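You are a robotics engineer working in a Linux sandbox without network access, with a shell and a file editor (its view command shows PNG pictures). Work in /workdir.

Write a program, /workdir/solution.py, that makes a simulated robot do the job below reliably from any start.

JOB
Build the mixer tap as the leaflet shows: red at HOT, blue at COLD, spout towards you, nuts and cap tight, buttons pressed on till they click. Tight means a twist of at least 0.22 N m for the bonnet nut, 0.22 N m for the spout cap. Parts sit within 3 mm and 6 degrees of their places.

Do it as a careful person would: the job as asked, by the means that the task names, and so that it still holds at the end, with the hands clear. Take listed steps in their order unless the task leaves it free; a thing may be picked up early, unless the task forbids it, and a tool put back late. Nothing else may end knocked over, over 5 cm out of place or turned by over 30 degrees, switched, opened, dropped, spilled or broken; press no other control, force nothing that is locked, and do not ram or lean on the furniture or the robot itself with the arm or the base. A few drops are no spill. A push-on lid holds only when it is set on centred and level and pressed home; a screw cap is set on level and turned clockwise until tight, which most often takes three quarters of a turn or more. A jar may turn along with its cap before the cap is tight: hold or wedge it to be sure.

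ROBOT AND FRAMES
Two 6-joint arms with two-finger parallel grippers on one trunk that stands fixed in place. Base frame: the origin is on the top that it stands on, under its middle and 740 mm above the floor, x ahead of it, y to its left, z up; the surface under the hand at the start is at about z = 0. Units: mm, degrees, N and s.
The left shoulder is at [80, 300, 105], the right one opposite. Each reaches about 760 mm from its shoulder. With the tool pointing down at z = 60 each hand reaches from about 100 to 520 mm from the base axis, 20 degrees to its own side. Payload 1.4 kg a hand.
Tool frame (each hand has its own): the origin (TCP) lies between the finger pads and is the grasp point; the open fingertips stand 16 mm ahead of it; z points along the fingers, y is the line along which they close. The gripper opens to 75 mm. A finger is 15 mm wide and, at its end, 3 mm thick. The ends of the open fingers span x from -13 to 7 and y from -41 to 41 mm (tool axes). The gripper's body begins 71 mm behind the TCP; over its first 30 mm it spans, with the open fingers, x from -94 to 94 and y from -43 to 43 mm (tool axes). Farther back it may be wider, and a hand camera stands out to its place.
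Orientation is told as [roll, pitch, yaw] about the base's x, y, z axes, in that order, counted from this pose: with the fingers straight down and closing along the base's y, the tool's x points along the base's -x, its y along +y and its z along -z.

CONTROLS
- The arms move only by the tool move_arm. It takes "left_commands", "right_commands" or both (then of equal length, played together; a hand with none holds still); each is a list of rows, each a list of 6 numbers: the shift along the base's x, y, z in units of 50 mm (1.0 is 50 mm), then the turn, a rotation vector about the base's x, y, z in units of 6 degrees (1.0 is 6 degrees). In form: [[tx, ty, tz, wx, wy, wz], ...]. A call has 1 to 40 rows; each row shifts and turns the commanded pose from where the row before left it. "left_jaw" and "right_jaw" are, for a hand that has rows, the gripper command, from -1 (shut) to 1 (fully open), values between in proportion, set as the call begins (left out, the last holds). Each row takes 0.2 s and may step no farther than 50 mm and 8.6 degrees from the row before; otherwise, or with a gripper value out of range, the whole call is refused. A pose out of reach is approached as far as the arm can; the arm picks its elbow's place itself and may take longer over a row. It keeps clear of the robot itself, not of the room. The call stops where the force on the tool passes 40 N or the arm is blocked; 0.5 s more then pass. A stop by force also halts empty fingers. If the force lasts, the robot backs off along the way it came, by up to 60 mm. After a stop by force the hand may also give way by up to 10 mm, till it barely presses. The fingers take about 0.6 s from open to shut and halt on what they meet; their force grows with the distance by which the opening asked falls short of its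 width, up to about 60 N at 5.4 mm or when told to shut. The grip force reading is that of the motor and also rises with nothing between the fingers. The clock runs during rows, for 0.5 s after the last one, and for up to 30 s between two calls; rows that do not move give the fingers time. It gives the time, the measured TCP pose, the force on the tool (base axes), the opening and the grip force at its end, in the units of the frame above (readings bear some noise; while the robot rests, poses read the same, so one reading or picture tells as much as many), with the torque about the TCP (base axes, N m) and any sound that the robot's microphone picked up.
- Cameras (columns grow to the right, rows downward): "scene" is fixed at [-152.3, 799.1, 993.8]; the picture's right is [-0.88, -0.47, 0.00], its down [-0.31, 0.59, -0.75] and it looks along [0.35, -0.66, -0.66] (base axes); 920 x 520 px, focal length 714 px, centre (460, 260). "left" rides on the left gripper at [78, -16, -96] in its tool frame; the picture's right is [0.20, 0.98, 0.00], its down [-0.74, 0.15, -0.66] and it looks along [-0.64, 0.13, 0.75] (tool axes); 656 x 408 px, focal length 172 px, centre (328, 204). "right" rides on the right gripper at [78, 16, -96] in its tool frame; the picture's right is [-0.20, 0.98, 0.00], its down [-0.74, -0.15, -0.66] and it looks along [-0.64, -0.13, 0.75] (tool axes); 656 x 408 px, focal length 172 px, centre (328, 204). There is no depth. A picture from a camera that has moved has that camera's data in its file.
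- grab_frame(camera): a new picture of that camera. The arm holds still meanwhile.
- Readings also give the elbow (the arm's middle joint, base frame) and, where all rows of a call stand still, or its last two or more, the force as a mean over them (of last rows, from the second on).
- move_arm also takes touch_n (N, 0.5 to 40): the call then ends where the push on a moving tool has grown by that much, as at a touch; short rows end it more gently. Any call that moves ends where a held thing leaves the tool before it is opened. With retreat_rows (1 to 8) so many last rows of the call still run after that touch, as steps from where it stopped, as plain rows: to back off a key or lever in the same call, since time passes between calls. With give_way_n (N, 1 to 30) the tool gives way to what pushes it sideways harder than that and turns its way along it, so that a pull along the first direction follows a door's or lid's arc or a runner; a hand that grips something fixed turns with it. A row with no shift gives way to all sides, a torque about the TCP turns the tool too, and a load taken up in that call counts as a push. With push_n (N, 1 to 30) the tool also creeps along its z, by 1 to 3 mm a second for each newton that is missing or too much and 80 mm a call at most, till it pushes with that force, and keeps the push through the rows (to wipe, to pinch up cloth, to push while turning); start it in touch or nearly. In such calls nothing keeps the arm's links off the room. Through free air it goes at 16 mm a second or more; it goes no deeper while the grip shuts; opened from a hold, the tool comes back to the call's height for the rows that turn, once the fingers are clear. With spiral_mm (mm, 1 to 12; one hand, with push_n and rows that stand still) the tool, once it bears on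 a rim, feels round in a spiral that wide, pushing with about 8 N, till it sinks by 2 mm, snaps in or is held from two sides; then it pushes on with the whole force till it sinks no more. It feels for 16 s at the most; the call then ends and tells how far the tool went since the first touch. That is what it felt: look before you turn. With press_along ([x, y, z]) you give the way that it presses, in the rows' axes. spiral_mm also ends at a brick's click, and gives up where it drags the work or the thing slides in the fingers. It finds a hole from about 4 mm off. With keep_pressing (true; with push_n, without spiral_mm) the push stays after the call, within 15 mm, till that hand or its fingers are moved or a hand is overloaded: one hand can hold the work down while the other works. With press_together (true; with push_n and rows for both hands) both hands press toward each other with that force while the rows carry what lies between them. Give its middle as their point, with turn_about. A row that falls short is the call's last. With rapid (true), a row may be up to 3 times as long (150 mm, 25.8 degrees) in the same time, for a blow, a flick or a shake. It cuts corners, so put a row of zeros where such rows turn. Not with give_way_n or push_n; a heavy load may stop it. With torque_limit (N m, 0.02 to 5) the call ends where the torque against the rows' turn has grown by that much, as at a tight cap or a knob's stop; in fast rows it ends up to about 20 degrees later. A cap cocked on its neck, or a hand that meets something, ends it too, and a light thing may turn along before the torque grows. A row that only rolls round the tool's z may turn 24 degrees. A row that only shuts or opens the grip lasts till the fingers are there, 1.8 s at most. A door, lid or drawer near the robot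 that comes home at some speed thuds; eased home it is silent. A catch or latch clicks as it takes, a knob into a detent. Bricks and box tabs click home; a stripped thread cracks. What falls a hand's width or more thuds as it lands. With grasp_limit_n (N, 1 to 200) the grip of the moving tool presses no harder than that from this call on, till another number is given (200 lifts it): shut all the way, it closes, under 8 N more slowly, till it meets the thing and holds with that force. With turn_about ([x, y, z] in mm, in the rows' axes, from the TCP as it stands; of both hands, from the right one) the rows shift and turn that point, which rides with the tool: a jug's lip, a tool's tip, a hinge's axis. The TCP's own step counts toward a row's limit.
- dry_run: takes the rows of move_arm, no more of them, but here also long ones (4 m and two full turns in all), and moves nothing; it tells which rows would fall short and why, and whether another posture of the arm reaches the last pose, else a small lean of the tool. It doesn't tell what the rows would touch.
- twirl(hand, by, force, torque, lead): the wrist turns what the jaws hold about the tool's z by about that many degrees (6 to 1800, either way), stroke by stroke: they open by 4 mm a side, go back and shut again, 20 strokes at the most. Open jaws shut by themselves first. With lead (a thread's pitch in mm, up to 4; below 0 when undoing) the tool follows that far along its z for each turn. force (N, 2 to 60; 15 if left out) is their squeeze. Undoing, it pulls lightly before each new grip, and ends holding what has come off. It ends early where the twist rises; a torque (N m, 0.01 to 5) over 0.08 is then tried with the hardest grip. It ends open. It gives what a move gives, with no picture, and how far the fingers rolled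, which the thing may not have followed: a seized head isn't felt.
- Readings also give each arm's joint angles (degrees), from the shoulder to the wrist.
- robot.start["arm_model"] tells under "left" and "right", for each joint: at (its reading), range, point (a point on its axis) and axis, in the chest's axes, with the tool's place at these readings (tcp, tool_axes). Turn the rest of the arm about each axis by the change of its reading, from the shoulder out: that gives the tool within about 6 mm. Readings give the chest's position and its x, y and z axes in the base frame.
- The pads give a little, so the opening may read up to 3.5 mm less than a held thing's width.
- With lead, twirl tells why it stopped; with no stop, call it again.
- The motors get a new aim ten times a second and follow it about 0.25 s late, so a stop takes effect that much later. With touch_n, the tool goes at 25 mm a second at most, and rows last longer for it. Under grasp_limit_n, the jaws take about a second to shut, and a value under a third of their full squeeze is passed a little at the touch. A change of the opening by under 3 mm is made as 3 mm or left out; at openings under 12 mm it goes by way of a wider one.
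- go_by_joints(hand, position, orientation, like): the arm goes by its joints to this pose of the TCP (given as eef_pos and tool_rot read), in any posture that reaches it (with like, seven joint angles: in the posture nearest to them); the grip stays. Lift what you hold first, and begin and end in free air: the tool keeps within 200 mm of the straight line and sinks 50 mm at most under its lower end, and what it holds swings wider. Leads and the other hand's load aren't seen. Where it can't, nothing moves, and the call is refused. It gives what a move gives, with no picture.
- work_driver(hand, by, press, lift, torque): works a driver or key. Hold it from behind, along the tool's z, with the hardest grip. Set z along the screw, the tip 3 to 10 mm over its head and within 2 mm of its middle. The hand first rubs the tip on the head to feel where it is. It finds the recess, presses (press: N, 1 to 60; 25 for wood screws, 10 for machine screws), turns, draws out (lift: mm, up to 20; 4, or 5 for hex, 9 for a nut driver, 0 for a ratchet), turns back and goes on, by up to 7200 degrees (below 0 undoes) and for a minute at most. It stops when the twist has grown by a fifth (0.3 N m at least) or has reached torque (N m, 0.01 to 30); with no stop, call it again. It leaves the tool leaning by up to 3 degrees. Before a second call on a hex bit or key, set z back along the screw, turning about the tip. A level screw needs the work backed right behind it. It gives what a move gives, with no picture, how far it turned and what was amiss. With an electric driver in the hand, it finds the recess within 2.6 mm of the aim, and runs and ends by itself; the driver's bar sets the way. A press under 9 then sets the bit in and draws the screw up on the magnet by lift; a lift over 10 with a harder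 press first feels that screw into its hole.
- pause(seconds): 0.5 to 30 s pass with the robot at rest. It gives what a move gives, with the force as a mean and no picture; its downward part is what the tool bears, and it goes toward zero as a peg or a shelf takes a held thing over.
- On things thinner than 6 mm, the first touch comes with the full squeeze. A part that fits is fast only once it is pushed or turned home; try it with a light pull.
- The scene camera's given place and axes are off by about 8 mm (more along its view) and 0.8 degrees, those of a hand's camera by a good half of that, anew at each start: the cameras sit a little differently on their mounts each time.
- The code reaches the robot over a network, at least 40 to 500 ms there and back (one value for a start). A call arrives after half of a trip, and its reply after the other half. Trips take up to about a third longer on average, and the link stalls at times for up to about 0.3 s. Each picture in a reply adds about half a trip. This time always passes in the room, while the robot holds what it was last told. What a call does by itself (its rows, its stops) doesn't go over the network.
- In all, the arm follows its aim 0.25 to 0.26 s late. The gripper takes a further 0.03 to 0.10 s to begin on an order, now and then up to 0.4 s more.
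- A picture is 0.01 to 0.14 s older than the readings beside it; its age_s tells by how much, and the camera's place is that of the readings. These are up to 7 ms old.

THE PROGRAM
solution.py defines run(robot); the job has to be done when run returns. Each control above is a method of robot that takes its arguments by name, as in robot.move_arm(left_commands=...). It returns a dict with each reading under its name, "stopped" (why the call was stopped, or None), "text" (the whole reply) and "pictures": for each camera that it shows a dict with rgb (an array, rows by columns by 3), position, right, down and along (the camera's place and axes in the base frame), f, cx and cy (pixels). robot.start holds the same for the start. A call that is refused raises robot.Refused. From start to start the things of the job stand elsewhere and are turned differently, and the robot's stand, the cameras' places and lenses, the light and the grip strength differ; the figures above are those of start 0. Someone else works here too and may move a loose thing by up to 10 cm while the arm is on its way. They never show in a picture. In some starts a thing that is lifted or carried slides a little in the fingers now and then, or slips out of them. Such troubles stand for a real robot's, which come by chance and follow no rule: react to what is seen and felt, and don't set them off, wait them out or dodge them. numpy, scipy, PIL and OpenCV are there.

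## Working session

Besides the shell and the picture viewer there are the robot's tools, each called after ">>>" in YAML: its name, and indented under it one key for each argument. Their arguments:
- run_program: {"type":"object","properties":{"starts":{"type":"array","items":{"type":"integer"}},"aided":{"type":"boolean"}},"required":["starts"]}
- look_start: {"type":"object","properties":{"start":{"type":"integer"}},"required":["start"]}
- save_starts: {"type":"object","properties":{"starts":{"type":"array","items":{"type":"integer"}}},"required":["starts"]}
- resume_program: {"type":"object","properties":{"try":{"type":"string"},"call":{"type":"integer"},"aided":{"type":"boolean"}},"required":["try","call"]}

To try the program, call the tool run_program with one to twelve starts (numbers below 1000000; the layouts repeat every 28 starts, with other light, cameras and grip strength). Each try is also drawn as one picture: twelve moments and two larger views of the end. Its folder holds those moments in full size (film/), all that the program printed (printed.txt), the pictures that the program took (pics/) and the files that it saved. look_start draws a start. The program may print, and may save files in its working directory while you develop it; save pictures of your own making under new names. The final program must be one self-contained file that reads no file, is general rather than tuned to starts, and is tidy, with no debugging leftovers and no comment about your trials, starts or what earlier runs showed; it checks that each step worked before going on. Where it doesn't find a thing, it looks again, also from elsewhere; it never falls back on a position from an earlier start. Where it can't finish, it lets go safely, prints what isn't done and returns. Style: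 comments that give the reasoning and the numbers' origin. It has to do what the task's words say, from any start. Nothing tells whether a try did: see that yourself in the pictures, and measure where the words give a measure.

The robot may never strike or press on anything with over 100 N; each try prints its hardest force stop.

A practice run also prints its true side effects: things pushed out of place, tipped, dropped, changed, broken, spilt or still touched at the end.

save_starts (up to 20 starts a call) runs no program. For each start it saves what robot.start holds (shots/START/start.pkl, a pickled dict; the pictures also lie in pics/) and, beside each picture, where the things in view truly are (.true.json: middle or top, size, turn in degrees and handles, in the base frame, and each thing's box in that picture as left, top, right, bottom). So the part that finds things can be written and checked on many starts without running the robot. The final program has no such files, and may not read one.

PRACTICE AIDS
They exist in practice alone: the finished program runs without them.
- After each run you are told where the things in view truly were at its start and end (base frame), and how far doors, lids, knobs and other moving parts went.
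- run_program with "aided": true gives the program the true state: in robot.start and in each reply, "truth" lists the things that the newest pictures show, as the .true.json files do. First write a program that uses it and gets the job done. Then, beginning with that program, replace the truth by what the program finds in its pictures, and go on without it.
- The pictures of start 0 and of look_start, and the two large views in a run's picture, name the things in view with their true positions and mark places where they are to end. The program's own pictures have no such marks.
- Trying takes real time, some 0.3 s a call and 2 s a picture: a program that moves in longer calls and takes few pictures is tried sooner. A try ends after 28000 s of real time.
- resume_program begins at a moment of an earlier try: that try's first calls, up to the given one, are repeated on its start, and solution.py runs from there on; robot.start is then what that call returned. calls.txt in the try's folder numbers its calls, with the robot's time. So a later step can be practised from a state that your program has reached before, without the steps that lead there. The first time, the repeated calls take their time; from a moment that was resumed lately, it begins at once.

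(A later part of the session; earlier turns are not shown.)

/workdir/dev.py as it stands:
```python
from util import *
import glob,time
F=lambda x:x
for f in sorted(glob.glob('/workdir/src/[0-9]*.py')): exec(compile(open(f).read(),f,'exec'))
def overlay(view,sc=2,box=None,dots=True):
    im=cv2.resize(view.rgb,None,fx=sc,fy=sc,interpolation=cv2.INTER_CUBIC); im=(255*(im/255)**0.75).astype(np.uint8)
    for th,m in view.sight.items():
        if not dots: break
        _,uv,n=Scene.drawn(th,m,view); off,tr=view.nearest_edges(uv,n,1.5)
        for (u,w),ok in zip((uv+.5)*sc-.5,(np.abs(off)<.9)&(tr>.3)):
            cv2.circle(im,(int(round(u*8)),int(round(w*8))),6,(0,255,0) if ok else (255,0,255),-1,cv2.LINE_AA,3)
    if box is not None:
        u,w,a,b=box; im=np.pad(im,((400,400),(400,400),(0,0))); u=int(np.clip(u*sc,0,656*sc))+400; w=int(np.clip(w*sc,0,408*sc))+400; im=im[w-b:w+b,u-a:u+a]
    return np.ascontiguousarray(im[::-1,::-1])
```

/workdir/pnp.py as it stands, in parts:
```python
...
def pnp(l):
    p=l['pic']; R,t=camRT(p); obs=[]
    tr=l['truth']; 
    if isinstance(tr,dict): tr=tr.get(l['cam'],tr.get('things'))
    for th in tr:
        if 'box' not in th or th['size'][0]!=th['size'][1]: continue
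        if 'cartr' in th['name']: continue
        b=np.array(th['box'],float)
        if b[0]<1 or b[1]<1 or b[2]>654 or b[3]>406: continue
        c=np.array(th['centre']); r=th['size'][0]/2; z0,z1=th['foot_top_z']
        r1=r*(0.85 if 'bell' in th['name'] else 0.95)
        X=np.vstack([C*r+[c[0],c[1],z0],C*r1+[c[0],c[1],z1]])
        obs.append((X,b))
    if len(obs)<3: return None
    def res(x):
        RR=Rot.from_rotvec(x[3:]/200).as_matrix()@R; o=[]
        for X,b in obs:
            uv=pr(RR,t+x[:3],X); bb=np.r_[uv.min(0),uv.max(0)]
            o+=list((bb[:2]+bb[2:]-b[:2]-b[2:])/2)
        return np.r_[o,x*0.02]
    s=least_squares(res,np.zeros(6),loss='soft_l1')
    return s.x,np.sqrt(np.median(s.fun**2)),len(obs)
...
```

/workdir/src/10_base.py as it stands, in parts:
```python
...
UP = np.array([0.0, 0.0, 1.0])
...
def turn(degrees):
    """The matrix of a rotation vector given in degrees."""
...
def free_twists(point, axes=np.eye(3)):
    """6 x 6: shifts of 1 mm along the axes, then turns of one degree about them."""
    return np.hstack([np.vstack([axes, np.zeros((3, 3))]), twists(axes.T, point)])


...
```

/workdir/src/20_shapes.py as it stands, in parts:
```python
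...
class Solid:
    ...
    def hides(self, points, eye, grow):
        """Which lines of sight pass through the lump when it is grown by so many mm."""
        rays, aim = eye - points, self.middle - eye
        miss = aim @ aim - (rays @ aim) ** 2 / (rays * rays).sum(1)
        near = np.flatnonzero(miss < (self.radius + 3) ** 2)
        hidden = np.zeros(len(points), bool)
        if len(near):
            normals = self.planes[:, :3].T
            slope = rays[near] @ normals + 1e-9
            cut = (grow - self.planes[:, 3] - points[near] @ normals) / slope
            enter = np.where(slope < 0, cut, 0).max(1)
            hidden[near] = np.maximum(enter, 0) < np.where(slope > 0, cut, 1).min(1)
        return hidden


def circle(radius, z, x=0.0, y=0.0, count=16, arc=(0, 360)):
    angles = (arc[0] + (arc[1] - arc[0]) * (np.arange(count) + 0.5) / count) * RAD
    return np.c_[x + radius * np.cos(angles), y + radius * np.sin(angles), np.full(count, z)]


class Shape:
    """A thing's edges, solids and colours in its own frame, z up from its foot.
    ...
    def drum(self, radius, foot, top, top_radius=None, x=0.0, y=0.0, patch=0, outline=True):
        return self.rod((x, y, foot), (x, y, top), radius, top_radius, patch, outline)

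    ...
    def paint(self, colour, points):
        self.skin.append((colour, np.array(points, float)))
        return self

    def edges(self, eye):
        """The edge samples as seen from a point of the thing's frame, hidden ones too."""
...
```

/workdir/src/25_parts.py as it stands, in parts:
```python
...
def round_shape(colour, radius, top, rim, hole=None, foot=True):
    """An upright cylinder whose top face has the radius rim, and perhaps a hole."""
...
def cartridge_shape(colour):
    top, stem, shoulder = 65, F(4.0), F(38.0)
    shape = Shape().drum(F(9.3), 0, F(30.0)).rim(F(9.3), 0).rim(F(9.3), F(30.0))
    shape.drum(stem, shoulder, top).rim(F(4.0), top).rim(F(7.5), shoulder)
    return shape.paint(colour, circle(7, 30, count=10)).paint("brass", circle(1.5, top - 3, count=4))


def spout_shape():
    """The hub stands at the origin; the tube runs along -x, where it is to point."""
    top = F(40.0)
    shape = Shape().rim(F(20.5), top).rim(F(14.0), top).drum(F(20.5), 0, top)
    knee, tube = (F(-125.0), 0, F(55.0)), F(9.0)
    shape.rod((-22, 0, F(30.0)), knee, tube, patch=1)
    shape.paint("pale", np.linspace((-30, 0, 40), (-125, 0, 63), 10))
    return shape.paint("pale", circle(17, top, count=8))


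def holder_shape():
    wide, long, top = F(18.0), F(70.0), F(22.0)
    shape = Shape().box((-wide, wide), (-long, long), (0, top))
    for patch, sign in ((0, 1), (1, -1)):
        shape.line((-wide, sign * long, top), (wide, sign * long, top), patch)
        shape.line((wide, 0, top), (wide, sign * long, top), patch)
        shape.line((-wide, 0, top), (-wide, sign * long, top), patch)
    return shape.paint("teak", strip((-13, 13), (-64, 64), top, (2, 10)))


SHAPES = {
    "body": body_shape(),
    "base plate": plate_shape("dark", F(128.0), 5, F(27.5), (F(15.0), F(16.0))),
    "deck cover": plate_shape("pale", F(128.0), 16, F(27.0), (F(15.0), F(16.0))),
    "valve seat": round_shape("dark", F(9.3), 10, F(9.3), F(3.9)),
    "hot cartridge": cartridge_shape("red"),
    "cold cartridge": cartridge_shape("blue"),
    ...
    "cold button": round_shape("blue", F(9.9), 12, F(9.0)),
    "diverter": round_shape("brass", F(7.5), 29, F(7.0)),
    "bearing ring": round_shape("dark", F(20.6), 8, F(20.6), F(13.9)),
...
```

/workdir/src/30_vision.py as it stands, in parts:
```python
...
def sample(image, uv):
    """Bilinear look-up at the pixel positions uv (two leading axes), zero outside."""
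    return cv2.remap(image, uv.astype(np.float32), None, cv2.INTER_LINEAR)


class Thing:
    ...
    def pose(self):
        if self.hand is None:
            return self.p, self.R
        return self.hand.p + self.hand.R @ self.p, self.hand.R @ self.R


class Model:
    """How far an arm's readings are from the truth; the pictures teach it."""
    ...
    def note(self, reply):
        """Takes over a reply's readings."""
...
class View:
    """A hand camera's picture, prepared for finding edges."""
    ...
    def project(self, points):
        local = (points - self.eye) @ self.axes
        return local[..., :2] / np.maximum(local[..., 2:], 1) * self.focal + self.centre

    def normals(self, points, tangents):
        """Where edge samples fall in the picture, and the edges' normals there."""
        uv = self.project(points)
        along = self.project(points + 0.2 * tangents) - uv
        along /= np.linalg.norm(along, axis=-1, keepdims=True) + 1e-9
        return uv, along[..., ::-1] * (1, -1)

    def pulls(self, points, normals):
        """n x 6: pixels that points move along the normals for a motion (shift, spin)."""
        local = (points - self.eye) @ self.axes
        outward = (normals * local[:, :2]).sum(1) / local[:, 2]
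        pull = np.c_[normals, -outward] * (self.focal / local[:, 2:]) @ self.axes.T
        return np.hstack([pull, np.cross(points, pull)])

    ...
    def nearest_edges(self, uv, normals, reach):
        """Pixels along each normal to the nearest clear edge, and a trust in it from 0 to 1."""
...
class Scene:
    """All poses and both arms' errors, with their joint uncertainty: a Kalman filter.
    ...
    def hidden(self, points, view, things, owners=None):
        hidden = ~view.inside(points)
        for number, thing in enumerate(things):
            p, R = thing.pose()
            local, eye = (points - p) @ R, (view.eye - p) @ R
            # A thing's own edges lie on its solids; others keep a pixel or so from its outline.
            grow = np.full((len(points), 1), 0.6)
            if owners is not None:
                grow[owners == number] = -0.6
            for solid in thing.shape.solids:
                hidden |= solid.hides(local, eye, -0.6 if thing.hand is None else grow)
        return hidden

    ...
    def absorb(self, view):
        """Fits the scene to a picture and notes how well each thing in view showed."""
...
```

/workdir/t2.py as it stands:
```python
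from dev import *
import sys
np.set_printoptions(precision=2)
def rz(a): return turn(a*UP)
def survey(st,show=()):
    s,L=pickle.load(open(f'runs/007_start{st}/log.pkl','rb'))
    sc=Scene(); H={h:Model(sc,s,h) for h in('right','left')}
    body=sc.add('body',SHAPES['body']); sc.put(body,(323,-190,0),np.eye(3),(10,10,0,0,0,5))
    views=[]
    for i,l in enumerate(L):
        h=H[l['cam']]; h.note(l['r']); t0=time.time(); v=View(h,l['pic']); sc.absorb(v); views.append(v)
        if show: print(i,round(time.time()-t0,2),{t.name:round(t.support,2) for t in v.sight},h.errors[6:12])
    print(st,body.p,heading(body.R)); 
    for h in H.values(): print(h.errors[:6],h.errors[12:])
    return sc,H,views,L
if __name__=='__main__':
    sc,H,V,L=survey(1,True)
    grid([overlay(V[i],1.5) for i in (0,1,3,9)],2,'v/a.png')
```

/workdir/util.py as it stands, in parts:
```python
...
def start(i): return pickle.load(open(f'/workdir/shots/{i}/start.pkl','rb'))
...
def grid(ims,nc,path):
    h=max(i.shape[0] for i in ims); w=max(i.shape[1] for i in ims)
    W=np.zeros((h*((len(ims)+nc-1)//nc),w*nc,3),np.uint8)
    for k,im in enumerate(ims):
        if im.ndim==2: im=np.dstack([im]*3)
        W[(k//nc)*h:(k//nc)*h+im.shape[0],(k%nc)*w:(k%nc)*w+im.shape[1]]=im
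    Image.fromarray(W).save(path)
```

View /workdir/v/a.png

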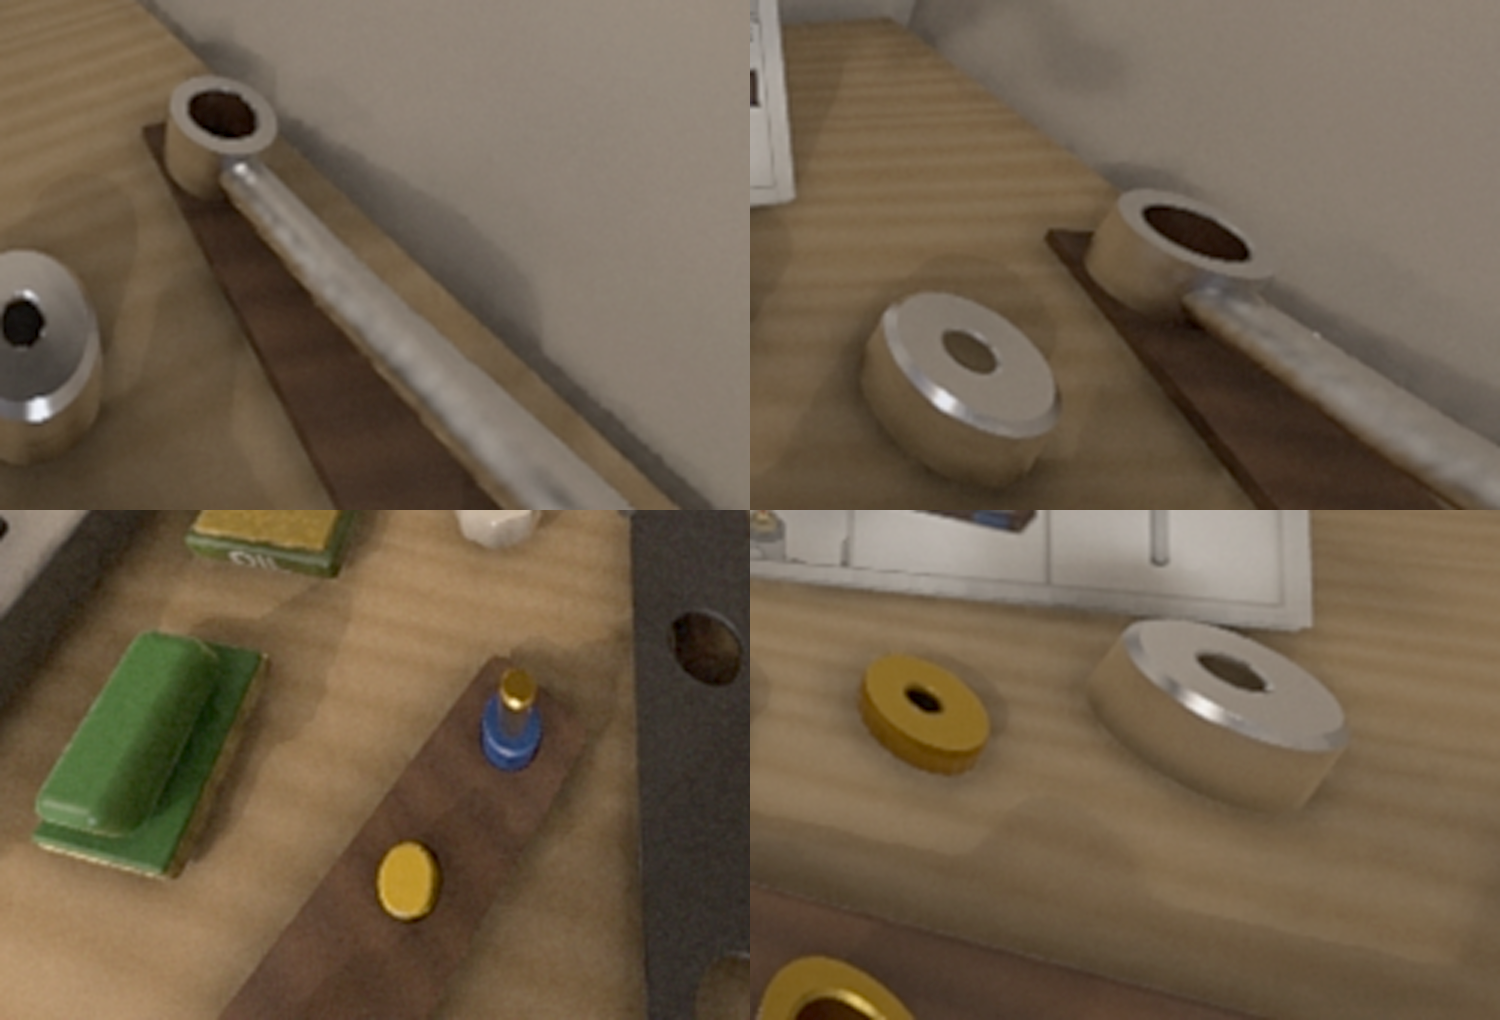

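```bash
cd /workdir && python3 - <<'E'
s=open('src/20_shapes.py').read()
s=s.replace("cut = (grow - self.planes[:, 3]","cut = (grow[near, None] - self.planes[:, 3]").replace("when it is grown by so many mm","when it is grown by so many mm each")
open('src/20_shapes.py','w').write(s)
s=open('src/30_vision.py').read()
s=s.replace('''            # A thing's own edges lie on its solids; others keep a pixel or so from its outline.
            grow = np.full((len(points), 1), 0.6)
            if owners is not None:
                grow[owners == number] = -0.6
            for solid in thing.shape.solids:
                hidden |= solid.hides(local, eye, -0.6 if thing.hand is None else grow)
''','''            # Edges lie on solids, so these shrink a little; but keep clear of the fingers' outline.
            grow = np.full(len(points), 0.5 if thing is view.hand.fingers else -0.6)
            if owners is not None:
                grow[owners == number] = -0.6
            for solid in thing.shape.solids:
                hidden |= solid.hides(local, eye, grow)
''')
open('src/30_vision.py','w').write(s)
E
python3 t2.py
```

```text
0 0.08 {'right fingers': np.float64(0.95), 'body': np.float64(0.85)} [-0.    0.    0.    0.02 -0.02  0.  ]
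1 0.05 {'right fingers': np.float64(0.91), 'body': np.float64(0.79)} [-0.01  0.01  0.01  0.06  0.11  0.01]
2 0.03 {'right fingers': np.float64(0.99), 'body': np.float64(0.77)} [-0.03  0.    0.03  0.07  0.2  -0.1 ]
3 0.04 {'right fingers': np.float64(0.95), 'body': np.float64(0.84)} [-0.03  0.05  0.02 -0.2   0.1   0.01]
4 0.04 {'right fingers': np.float64(0.92), 'body': np.float64(0.87)} [ 0.01  0.   -0.   -0.13 -0.05 -0.01]
5 0.04 {'right fingers': np.float64(0.95), 'body': np.float64(0.8)} [ 0.   -0.    0.   -0.06 -0.01 -0.02]
6 0.04 {'right fingers': np.float64(0.96), 'body': np.float64(0.78)} [ 0.    0.01  0.01 -0.    0.07 -0.04]
7 0.03 {'right fingers': np.float64(0.99)} [ 0.    0.    0.   -0.    0.02 -0.01]
8 0.04 {'right fingers': np.float64(0.96), 'body': np.float64(0.63)} [ 0.03 -0.03 -0.03 -0.01 -0.07 -0.03]
9 0.06 {'left fingers': np.float64(0.98), 'body': np.float64(0.78)} [ 0.01 -0.    0.   -0.02  0.01 -0.  ]
10 0.05 {'left fingers': np.float64(0.91), 'body': np.float64(0.71)} [-0.   -0.01 -0.02 -0.08 -0.08  0.01]
11 0.05 {'left fingers': np.float64(0.95), 'body': np.float64(0.78)} [-0.02 -0.   -0.01 -0.05  0.03  0.05]
12 0.03 {'left fingers': np.float64(1.0)} [-0.   -0.   -0.   -0.01  0.01  0.01]
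1 [ 321.84 -189.13    0.  ] -0.41438019631339856
[-0.91  0.39  0.72  1.65 -2.03  0.24] [ 0.    0.16  0.34  1.06  0.18  0.    8.08 -0.67 -0.53 -0.05 -1.11  0.49 -1.54  3.36 -0.18  0.07 -0.19]
[ 0.75  0.09 -0.01 -2.26  0.45 -0.32] [ 0.    0.11  0.07  0.38 -0.21  0.   -7.51  0.45 -1.51  0.18 -1.08  2.99  0.16 -3.4   0.09 -0.14  0.43]
```

```bash
cd /workdir && cat > ba.py <<'E'
from dev import *
import re,sys
np.set_printoptions(precision=2,legacy='1.25')
def rz(a): return turn(a*UP)
def truth_pose(t):
    c=np.array(t['centre'][:2]+[t['foot_top_z'][0]]); n=t['name']
    if n=='spout': R=rz(t['yaw']+90); return c+72*R[:,0],R
    if n in('base plate','deck cover'): return c,rz(t['yaw']+90)
    return c,np.eye(3)
class Snap:
    "a view with the poses that things had then"
    def __init__(s,v,tag): s.v=v; s.tag=tag; s.pose={t:t.pose() for t in v.sight}; s.sup={t:t.support for t in v.sight}
def replay_truth(s,L,tag):
    sc=Scene(); H={h:Model(sc,s,h) for h in('right','left')}
    body=sc.add('body',SHAPES['body']); sc.put(body,(323,-190,0),np.eye(3),(3,3,0,0,0,1))
    T={}
    for l in L:
        for t in l['truth'] or []:
            if t['name'] in SHAPES and t['tilt']<2: T[t['name'],tuple(t['centre'])]=t
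    for t in T.values():
        th=sc.add(t['name'],SHAPES[t['name']]); k=3 if t['name']=='spout' else 1; sc.put(th,*truth_pose(t),(.35*k,.35*k,0,0,0,.4))
    N={t['name']:np.array(t['centre']) for t in T.values()}
    if 'diverter' in N and 'hot cartridge' in N:
        d=N['hot cartridge']-N['diverter']; sc.put(sc.add('holder',SHAPES['holder']),N['diverter']*[1,1,0],rz(np.degrees(np.arctan2(d[1],d[0]))+90),(.5,.5,0,0,0,1))
    V=[]
    for l in L:
        h=H[l['cam']]; h.note(l['r']); v=View(h,l['pic']); sc.absorb(v); V.append(v)
    S=[]
    for i,v in enumerate(V): sc.absorb(v); S.append(Snap(v,f'{tag}/{i}'))
    return S,sc
def load():
    S=[]
    for st in (1,3,7,12,16,17):
        s,L=pickle.load(open(f'runs/007_start{st}/log.pkl','rb')); a,sc=replay_truth(s,L,st); S+=a
    for st in (0,2):
        L=pickle.load(open(f'runs/005_start{st}/log.pkl','rb')); a,sc=replay_truth(start(st),L[2:34],st); S+=a
    return S
def crop(sn,th,size=300,dots=True,margin=1.25):
    v=sn.v; p,R=sn.pose[th]; m=v.sight[th]; P=m[:,:3]@R.T+p; uv,n=v.normals(P,m[:,3:6]@R.T)
    c=(uv.min(0)+uv.max(0))/2; k=size/(margin*np.ptp(uv,axis=0).max()+8)
    M=np.array([[-k,0,size/2+k*c[0]],[0,-k,size/2+k*c[1]]]); im=cv2.warpAffine(v.rgb,M,(size,size),flags=cv2.INTER_CUBIC); im=(255*(im/255)**.7).astype(np.uint8)
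    off,tr=v.nearest_edges(uv,n,1.5)
    if dots:
      for q,ok in zip(uv@M[:,:2].T+M[:,2],(np.abs(off)<.9)&(tr>.3)): cv2.circle(im,tuple(np.round(q*8).astype(int)),10,(0,255,0) if ok else (255,0,255),-1,cv2.LINE_AA,3)
    cv2.putText(im,f'{sn.tag} {sn.sup[th]:.2f}',(2,12),0,.4,(255,255,255)); return im
def best(S,name,n,skip=1):
    c=[(-len(sn.v.sight[t])**.5/np.linalg.norm(sn.pose[t][0]-sn.v.eye),i,t) for i,sn in enumerate(S) for t in sn.pose if t.name==name]
    return [(S[i],t) for _,i,t in sorted(c,key=lambda a:a[:2])[::skip][:n]]
def fit(S,names,reaches=(3,2.5,2,1.5,1.5),write=True,movethings=False):
    src=open('src/25_parts.py').read(); vals=[]
    def sub(m): vals.append(float(m.group(1))); return f'GG[{len(vals)-1}]'
    code=compile(re.sub(r'\bF\(([-0-9.]+)\)',sub,src),'parts','exec'); g=np.array(vals); g0=g.copy()
    def shapes(g): d=dict(globals(),GG=g); exec(code,d); return d['SHAPES']
    for reach in reaches:
        B=shapes(g); D=[]
        for i in range(len(g)):
            e=1e-3*(1 if (g[i]%1)<.499 or (g[i]%1)>.501 else 1); B2=shapes(g+np.eye(len(g))[i]*e); D.append(B2)
        eye0=np.array([150.,40,200]); dep={n:[i for i in range(len(g)) if B[n].edges(eye0).shape!=D[i][n].edges(eye0).shape or np.abs(B[n].edges(eye0)-D[i][n].edges(eye0)).max()>0] for n in B}
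        H=np.eye(len(g))*.5; b=np.zeros(len(g)); upd=[]; res={}
        for sn in S:
            v=sn.v; rows=[]
            for th in sn.pose:
                if th.name not in B: continue
                p,R=sn.pose[th]; eye=(v.eye-p)@R; m=B[th.name].edges(eye); old=v.sight[th]
                d=np.linalg.norm(m[:,None,:3]-old[None,:,:3],axis=2).min(1); ok=(d<(1.2 if reach==reaches[0] else 2.5))
                for so in B[th.name].solids: ok&=~so.hides(m[:,:3],eye,np.full(len(m),-.6))
                if ok.sum()<5: continue
                P=m[ok,:3]@R.T+p; uv,n=v.normals(P,m[ok,3:6]@R.T); off,tr=v.nearest_edges(uv,n,reach); pl=v.pulls(P,n)
                J=np.zeros((len(P),6+len(g))); J[:,:6]=-pl@free_twists(v.eye)*(th.hand is None)
                if th.name in names:
                  for i in dep[th.name]:
                    m2=D[i][th.name].edges(eye)
                    if m2.shape==m.shape: J[:,6+i]=(((m2[ok,:3]-m[ok,:3])@R.T)*pl[:,:3]).sum(1)/1e-3
                rows.append((J,off,tr/(1+(off/(.3*reach))**2))); res.setdefault(th.name,[]).append(np.mean((np.abs(off)<.5)&(tr>.3)))
            if not rows: continue
            J,off,w=[np.concatenate(a) for a in zip(*rows)]; A=(J.T*w)@J; c=(J.T*w)@off; A[:6,:6]+=np.diag([1]*3+[10]*3); K=np.linalg.inv(A[:6,:6])
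            H+=A[6:,6:]-A[6:,:6]@K@A[:6,6:]; b+=c[6:]-A[6:,:6]@K@c[:6]; upd.append((v,K,A[:6,6:],c[:6]))
        x=np.linalg.solve(H,b); g=g+x
        for v,K,A,c in upd: y=K@(c-A@x); v.eye=v.eye+y[:3]; v.axes=turn(y[3:])@v.axes
    print({k:round(np.mean(a),2) for k,a in res.items()})
    for n in names: print(n,' '.join(f'{g0[i]:.1f}>{g[i]:.2f}' for i in dep[n]))
    it=iter(g)
    if write: open('src/25_parts.py','w').write(re.sub(r'\bF\(([-0-9.]+)\)',lambda m:f'F({next(it):.1f})',src))
if __name__=='__main__':
    S=load()
    if sys.argv[1]=='fit': fit(S,sys.argv[2:] or list(SHAPES))
    else: grid([crop(*a,size=int(sys.argv[1])) for n in sys.argv[3:] for a in best(S,n,int(sys.argv[2]),2)],1800//int(sys.argv[1]),'v/a.png')
E
time python3 ba.py 300 3 'base plate' 'deck cover' 'hot cartridge' 'cold cartridge' diverter holder 'tap knob' spout
```

```text
real	0m28.362s
user	0m53.576s
sys	0m0.967s
```

View /workdir/v/a.png

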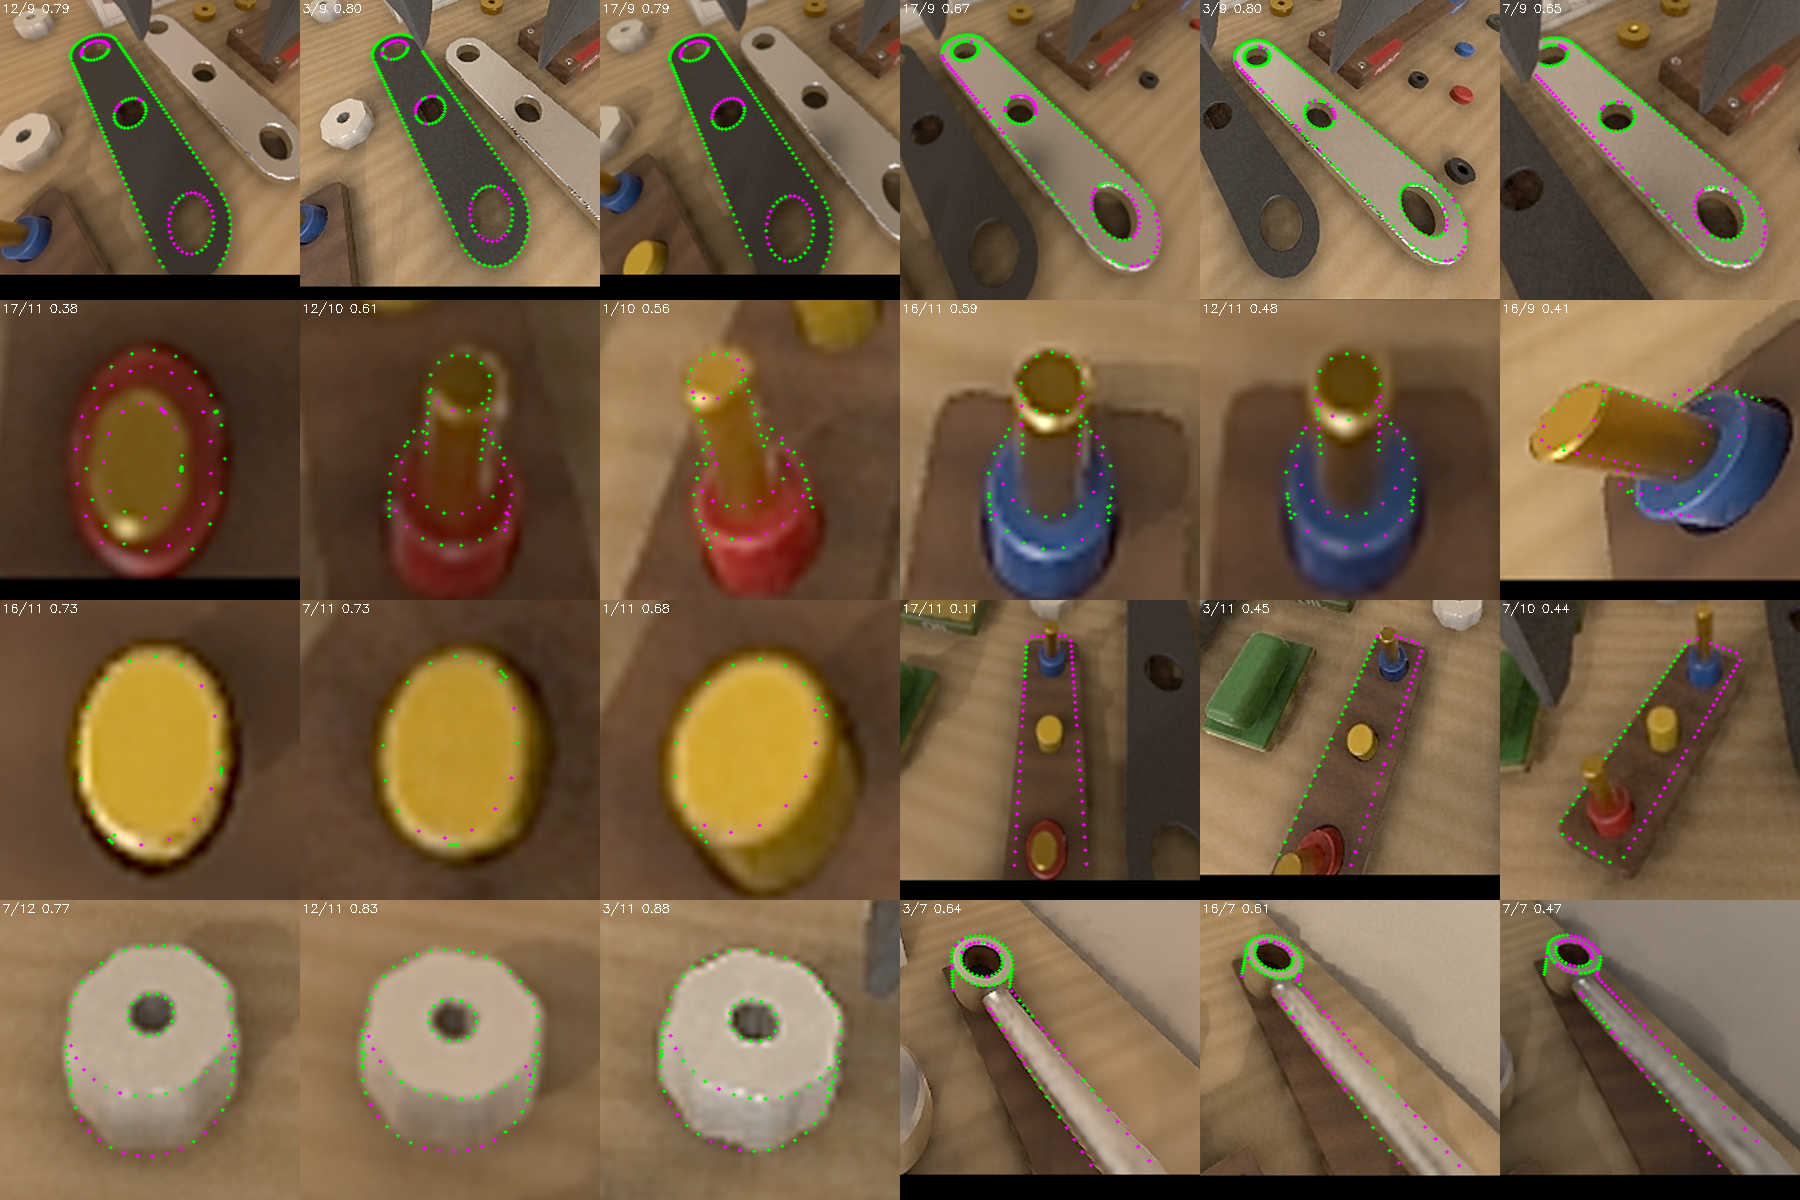

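```bash
cd /workdir && export OMP_NUM_THREADS=1 OPENBLAS_NUM_THREADS=1 && python3 - <<'E'
s=open('src/25_parts.py').read()
a=s.index('    top, stem, shoulder = 65'); b=s.index('def spout_shape')
s=s[:a]+'''    radius, shoulder = F(9.3), F(29.0)
    shape = Shape().drum(radius, 0, shoulder).rim(radius, 0).rim(F(9.0), shoulder)
    shape.drum(F(4.6), shoulder, 65).rim(F(4.4), F(64.5))
    return shape.paint(colour, circle(7, shoulder, count=10)).paint("brass", circle(1.5, 62, count=4))


'''+s[b:]
s=s.replace("F(18.0), F(70.0), F(22.0)","F(20.0), F(71.0), F(19.0)").replace("round_shape(\"brass\", F(7.5), 29, F(7.0))","round_shape(\"brass\", F(7.6), 29, F(7.5))")
open('src/25_parts.py','w').write(s)
E
cat > t3.py <<'E'
from ba import *
S=load(); fit(S,[n for n in SHAPES if n not in('spout',)],(4,3,2.5,2,1.5,1.5))
def plane(v,o,a,b,ra,rb,s):
    A,B=np.meshgrid(np.arange(ra[0],ra[1],1/s),np.arange(rb[1],rb[0],-1/s)); im=sample(v.rgb,v.project(o+A[...,None]*a+B[...,None]*b)); im=(255*(im/255)**.7).astype(np.uint8)
    for x in range(-200,200,20): 
        cv2.putText(im,'|'+str(x),(int((x-ra[0])*s)-1,12),0,.35,(0,255,0)); cv2.putText(im,'-'+str(x),(0,int((rb[1]-x)*s)+3),0,.35,(0,255,0))
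    return im
ims=[]
for sn in S:
    if sn.tag in('1/0','1/8','3/0','3/1','3/6','3/7','12/0','12/8'):
        th=[t for t in sn.pose if t.name=='spout']
        if th: p,R=sn.pose[th[0]]; ims.append(plane(sn.v,p,R[:,0],R[:,2],(-190,40),(-20,80),2.6)); print(sn.tag,(sn.v.eye-p)@R)
grid(ims,3,'v/a.png')
E
python3 t3.py
```

```text
{'body': 0.68, 'base plate': 0.72, 'deck cover': 0.64, 'bell cover': 0.59, 'tap knob': 0.59, 'valve seat': 0.76, 'bearing ring': 0.77, 'spout': 0.24, 'bonnet nut': 0.83, 'hot button': 0.36, 'cold button': 0.44, 'hot cartridge': 0.6, 'cold cartridge': 0.55, 'diverter': 0.81}
body 30.4>30.62 73.6>74.19 107.0>108.95 41.2>41.23 148.3>148.56 13.1>13.50 8.8>7.67 13.1>13.10 -40.2>-40.17 -29.2>-29.15 69.8>69.87 130.3>130.37 14.4>14.58 9.4>9.46 14.4>14.06 4.4>4.37 4.4>4.40
base plate 128.0>127.60 27.5>27.25 15.0>14.00 16.0>15.15
deck cover 128.0>128.64 27.0>27.97 15.0>14.06 16.0>15.02
valve seat 9.3>8.99 9.3>9.39 3.9>3.82
hot cartridge 9.3>9.52 29.0>27.64 9.0>9.31 4.6>4.75 4.4>4.98 64.5>65.11
cold cartridge 9.3>9.52 29.0>27.64 9.0>9.31 4.6>4.75 4.4>4.98 64.5>65.11
bonnet nut 19.0>18.57 18.5>18.50 4.7>5.06
bell cover 26.0>25.75 21.5>21.29 6.9>7.15
tap knob 21.0>20.69 20.0>19.80 5.6>5.36
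hot button 9.9>9.30 9.0>9.25
cold button 9.9>9.49 9.0>9.09
diverter 7.6>7.46 7.5>7.47
bearing ring 20.6>20.35 20.6>20.64 13.9>13.89
spout cap 23.0>23.00 20.0>20.00
holder 20.0>21.57 71.0>70.22 19.0>16.80
1/0 [-208.16  251.91  236.78]
1/8 [-130.77  229.28  209.36]
3/0 [-219.47  184.33  233.15]
3/1 [-208.91  232.04  226.31]
3/6 [-200.1    33.61  225.55]
3/7 [-114.34   68.18  204.36]
12/0 [-324.27  176.16  235.63]
12/8 [-249.21  184.05  211.24]
```

View /workdir/v/a.png

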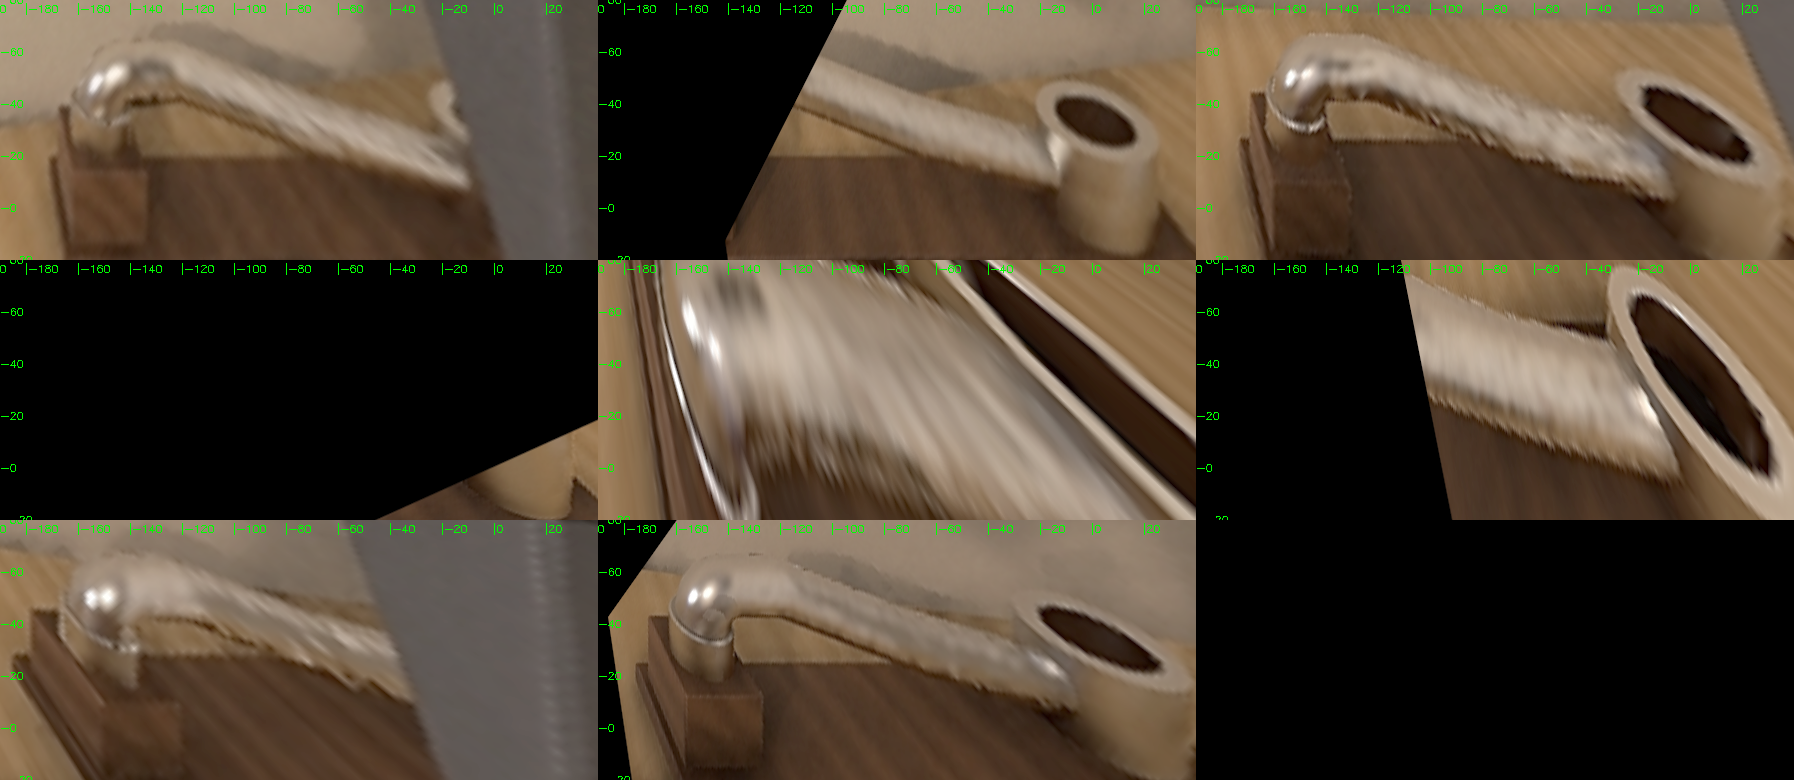

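```bash
cd /workdir && export OMP_NUM_THREADS=1 OPENBLAS_NUM_THREADS=1 && python3 - <<'E'
s=open('src/25_parts.py').read()
a=s.index('    top = F(40.0)'); b=s.index('def holder_shape')
s=s[:a]+'''    top, radius, tube, reach = F(33.0), F(20.5), F(9.0), F(-153.0)
    shape = Shape().rim(radius, top).rim(F(14.0), top).drum(radius, 0, top)
    path = [(-22, 0, F(22.0)), (-70, 0, F(35.0)), (-120, 0, F(53.0)), (-145, 0, F(53.0))]
    for a, b, patch in zip(path, path[1:], (0, 1, 2)):
        shape.rod(a, b, tube, patch=patch)
    shape.drum(F(11.0), 28, 41, x=reach, patch=2).rim(F(11.0), F(41.0), x=reach, patch=2, arc=(80, 280))
    shape.paint("pale", np.linspace((-30, 0, 31), (-125, 0, 61), 10))
    return shape.paint("pale", circle(17, top, count=8))


'''+s[b:]
open('src/25_parts.py','w').write(s)
E
cat > t3.py <<'E'
from ba import *
S=load(); fit(S,['spout','body'],(4,3,2.5,2,1.5,1.5))
ims=[]
for patch in (0,1):
  c=[]
  for sn in S:
    th=[t for t in sn.pose if t.name=='body']
    if not th: continue
    m=sn.v.sight[th[0]]; k=(m[:,6]==patch); 
    if patch==0: k|=(np.hypot(m[:,0],m[:,1])<16)
    if k.sum()>50: c.append((np.linalg.norm(m[k,:3].mean(0)+sn.pose[th[0]][0]-sn.v.eye),sn,th[0],m[k]))
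  for d,sn,th,m in sorted(c,key=lambda a:a[0])[:24:4]:
    o=sn.v.sight[th]; sn.v.sight[th]=m; ims.append(crop(sn,th)); sn.v.sight[th]=o
ims+=[crop(*a) for n in ('hot button','valve seat','bonnet nut','spout') for a in best(S,n,3,2)]
grid(ims,6,'v/a.png')
E
python3 t3.py
```

```text
{'body': 0.69, 'base plate': 0.73, 'deck cover': 0.68, 'bell cover': 0.6, 'tap knob': 0.6, 'valve seat': 0.76, 'bearing ring': 0.76, 'spout': 0.56, 'bonnet nut': 0.84, 'hot button': 0.37, 'cold button': 0.46, 'hot cartridge': 0.64, 'cold cartridge': 0.6, 'diverter': 0.78, 'holder': 0.78}
spout 33.0>32.69 20.5>20.50 9.0>8.87 -153.0>-152.77 14.0>13.13 22.0>19.58 35.0>32.56 53.0>52.22 53.0>53.98 11.0>10.84 11.0>11.22 41.0>40.26
body 30.6>30.58 74.2>74.14 109.0>108.91 41.2>41.19 148.6>148.58 13.5>13.51 7.7>7.65 13.1>13.10 -40.2>-40.24 -29.2>-29.23 69.9>69.87 130.4>130.37 14.6>14.58 9.5>9.46 14.1>14.05 4.4>4.37 4.4>4.40
```

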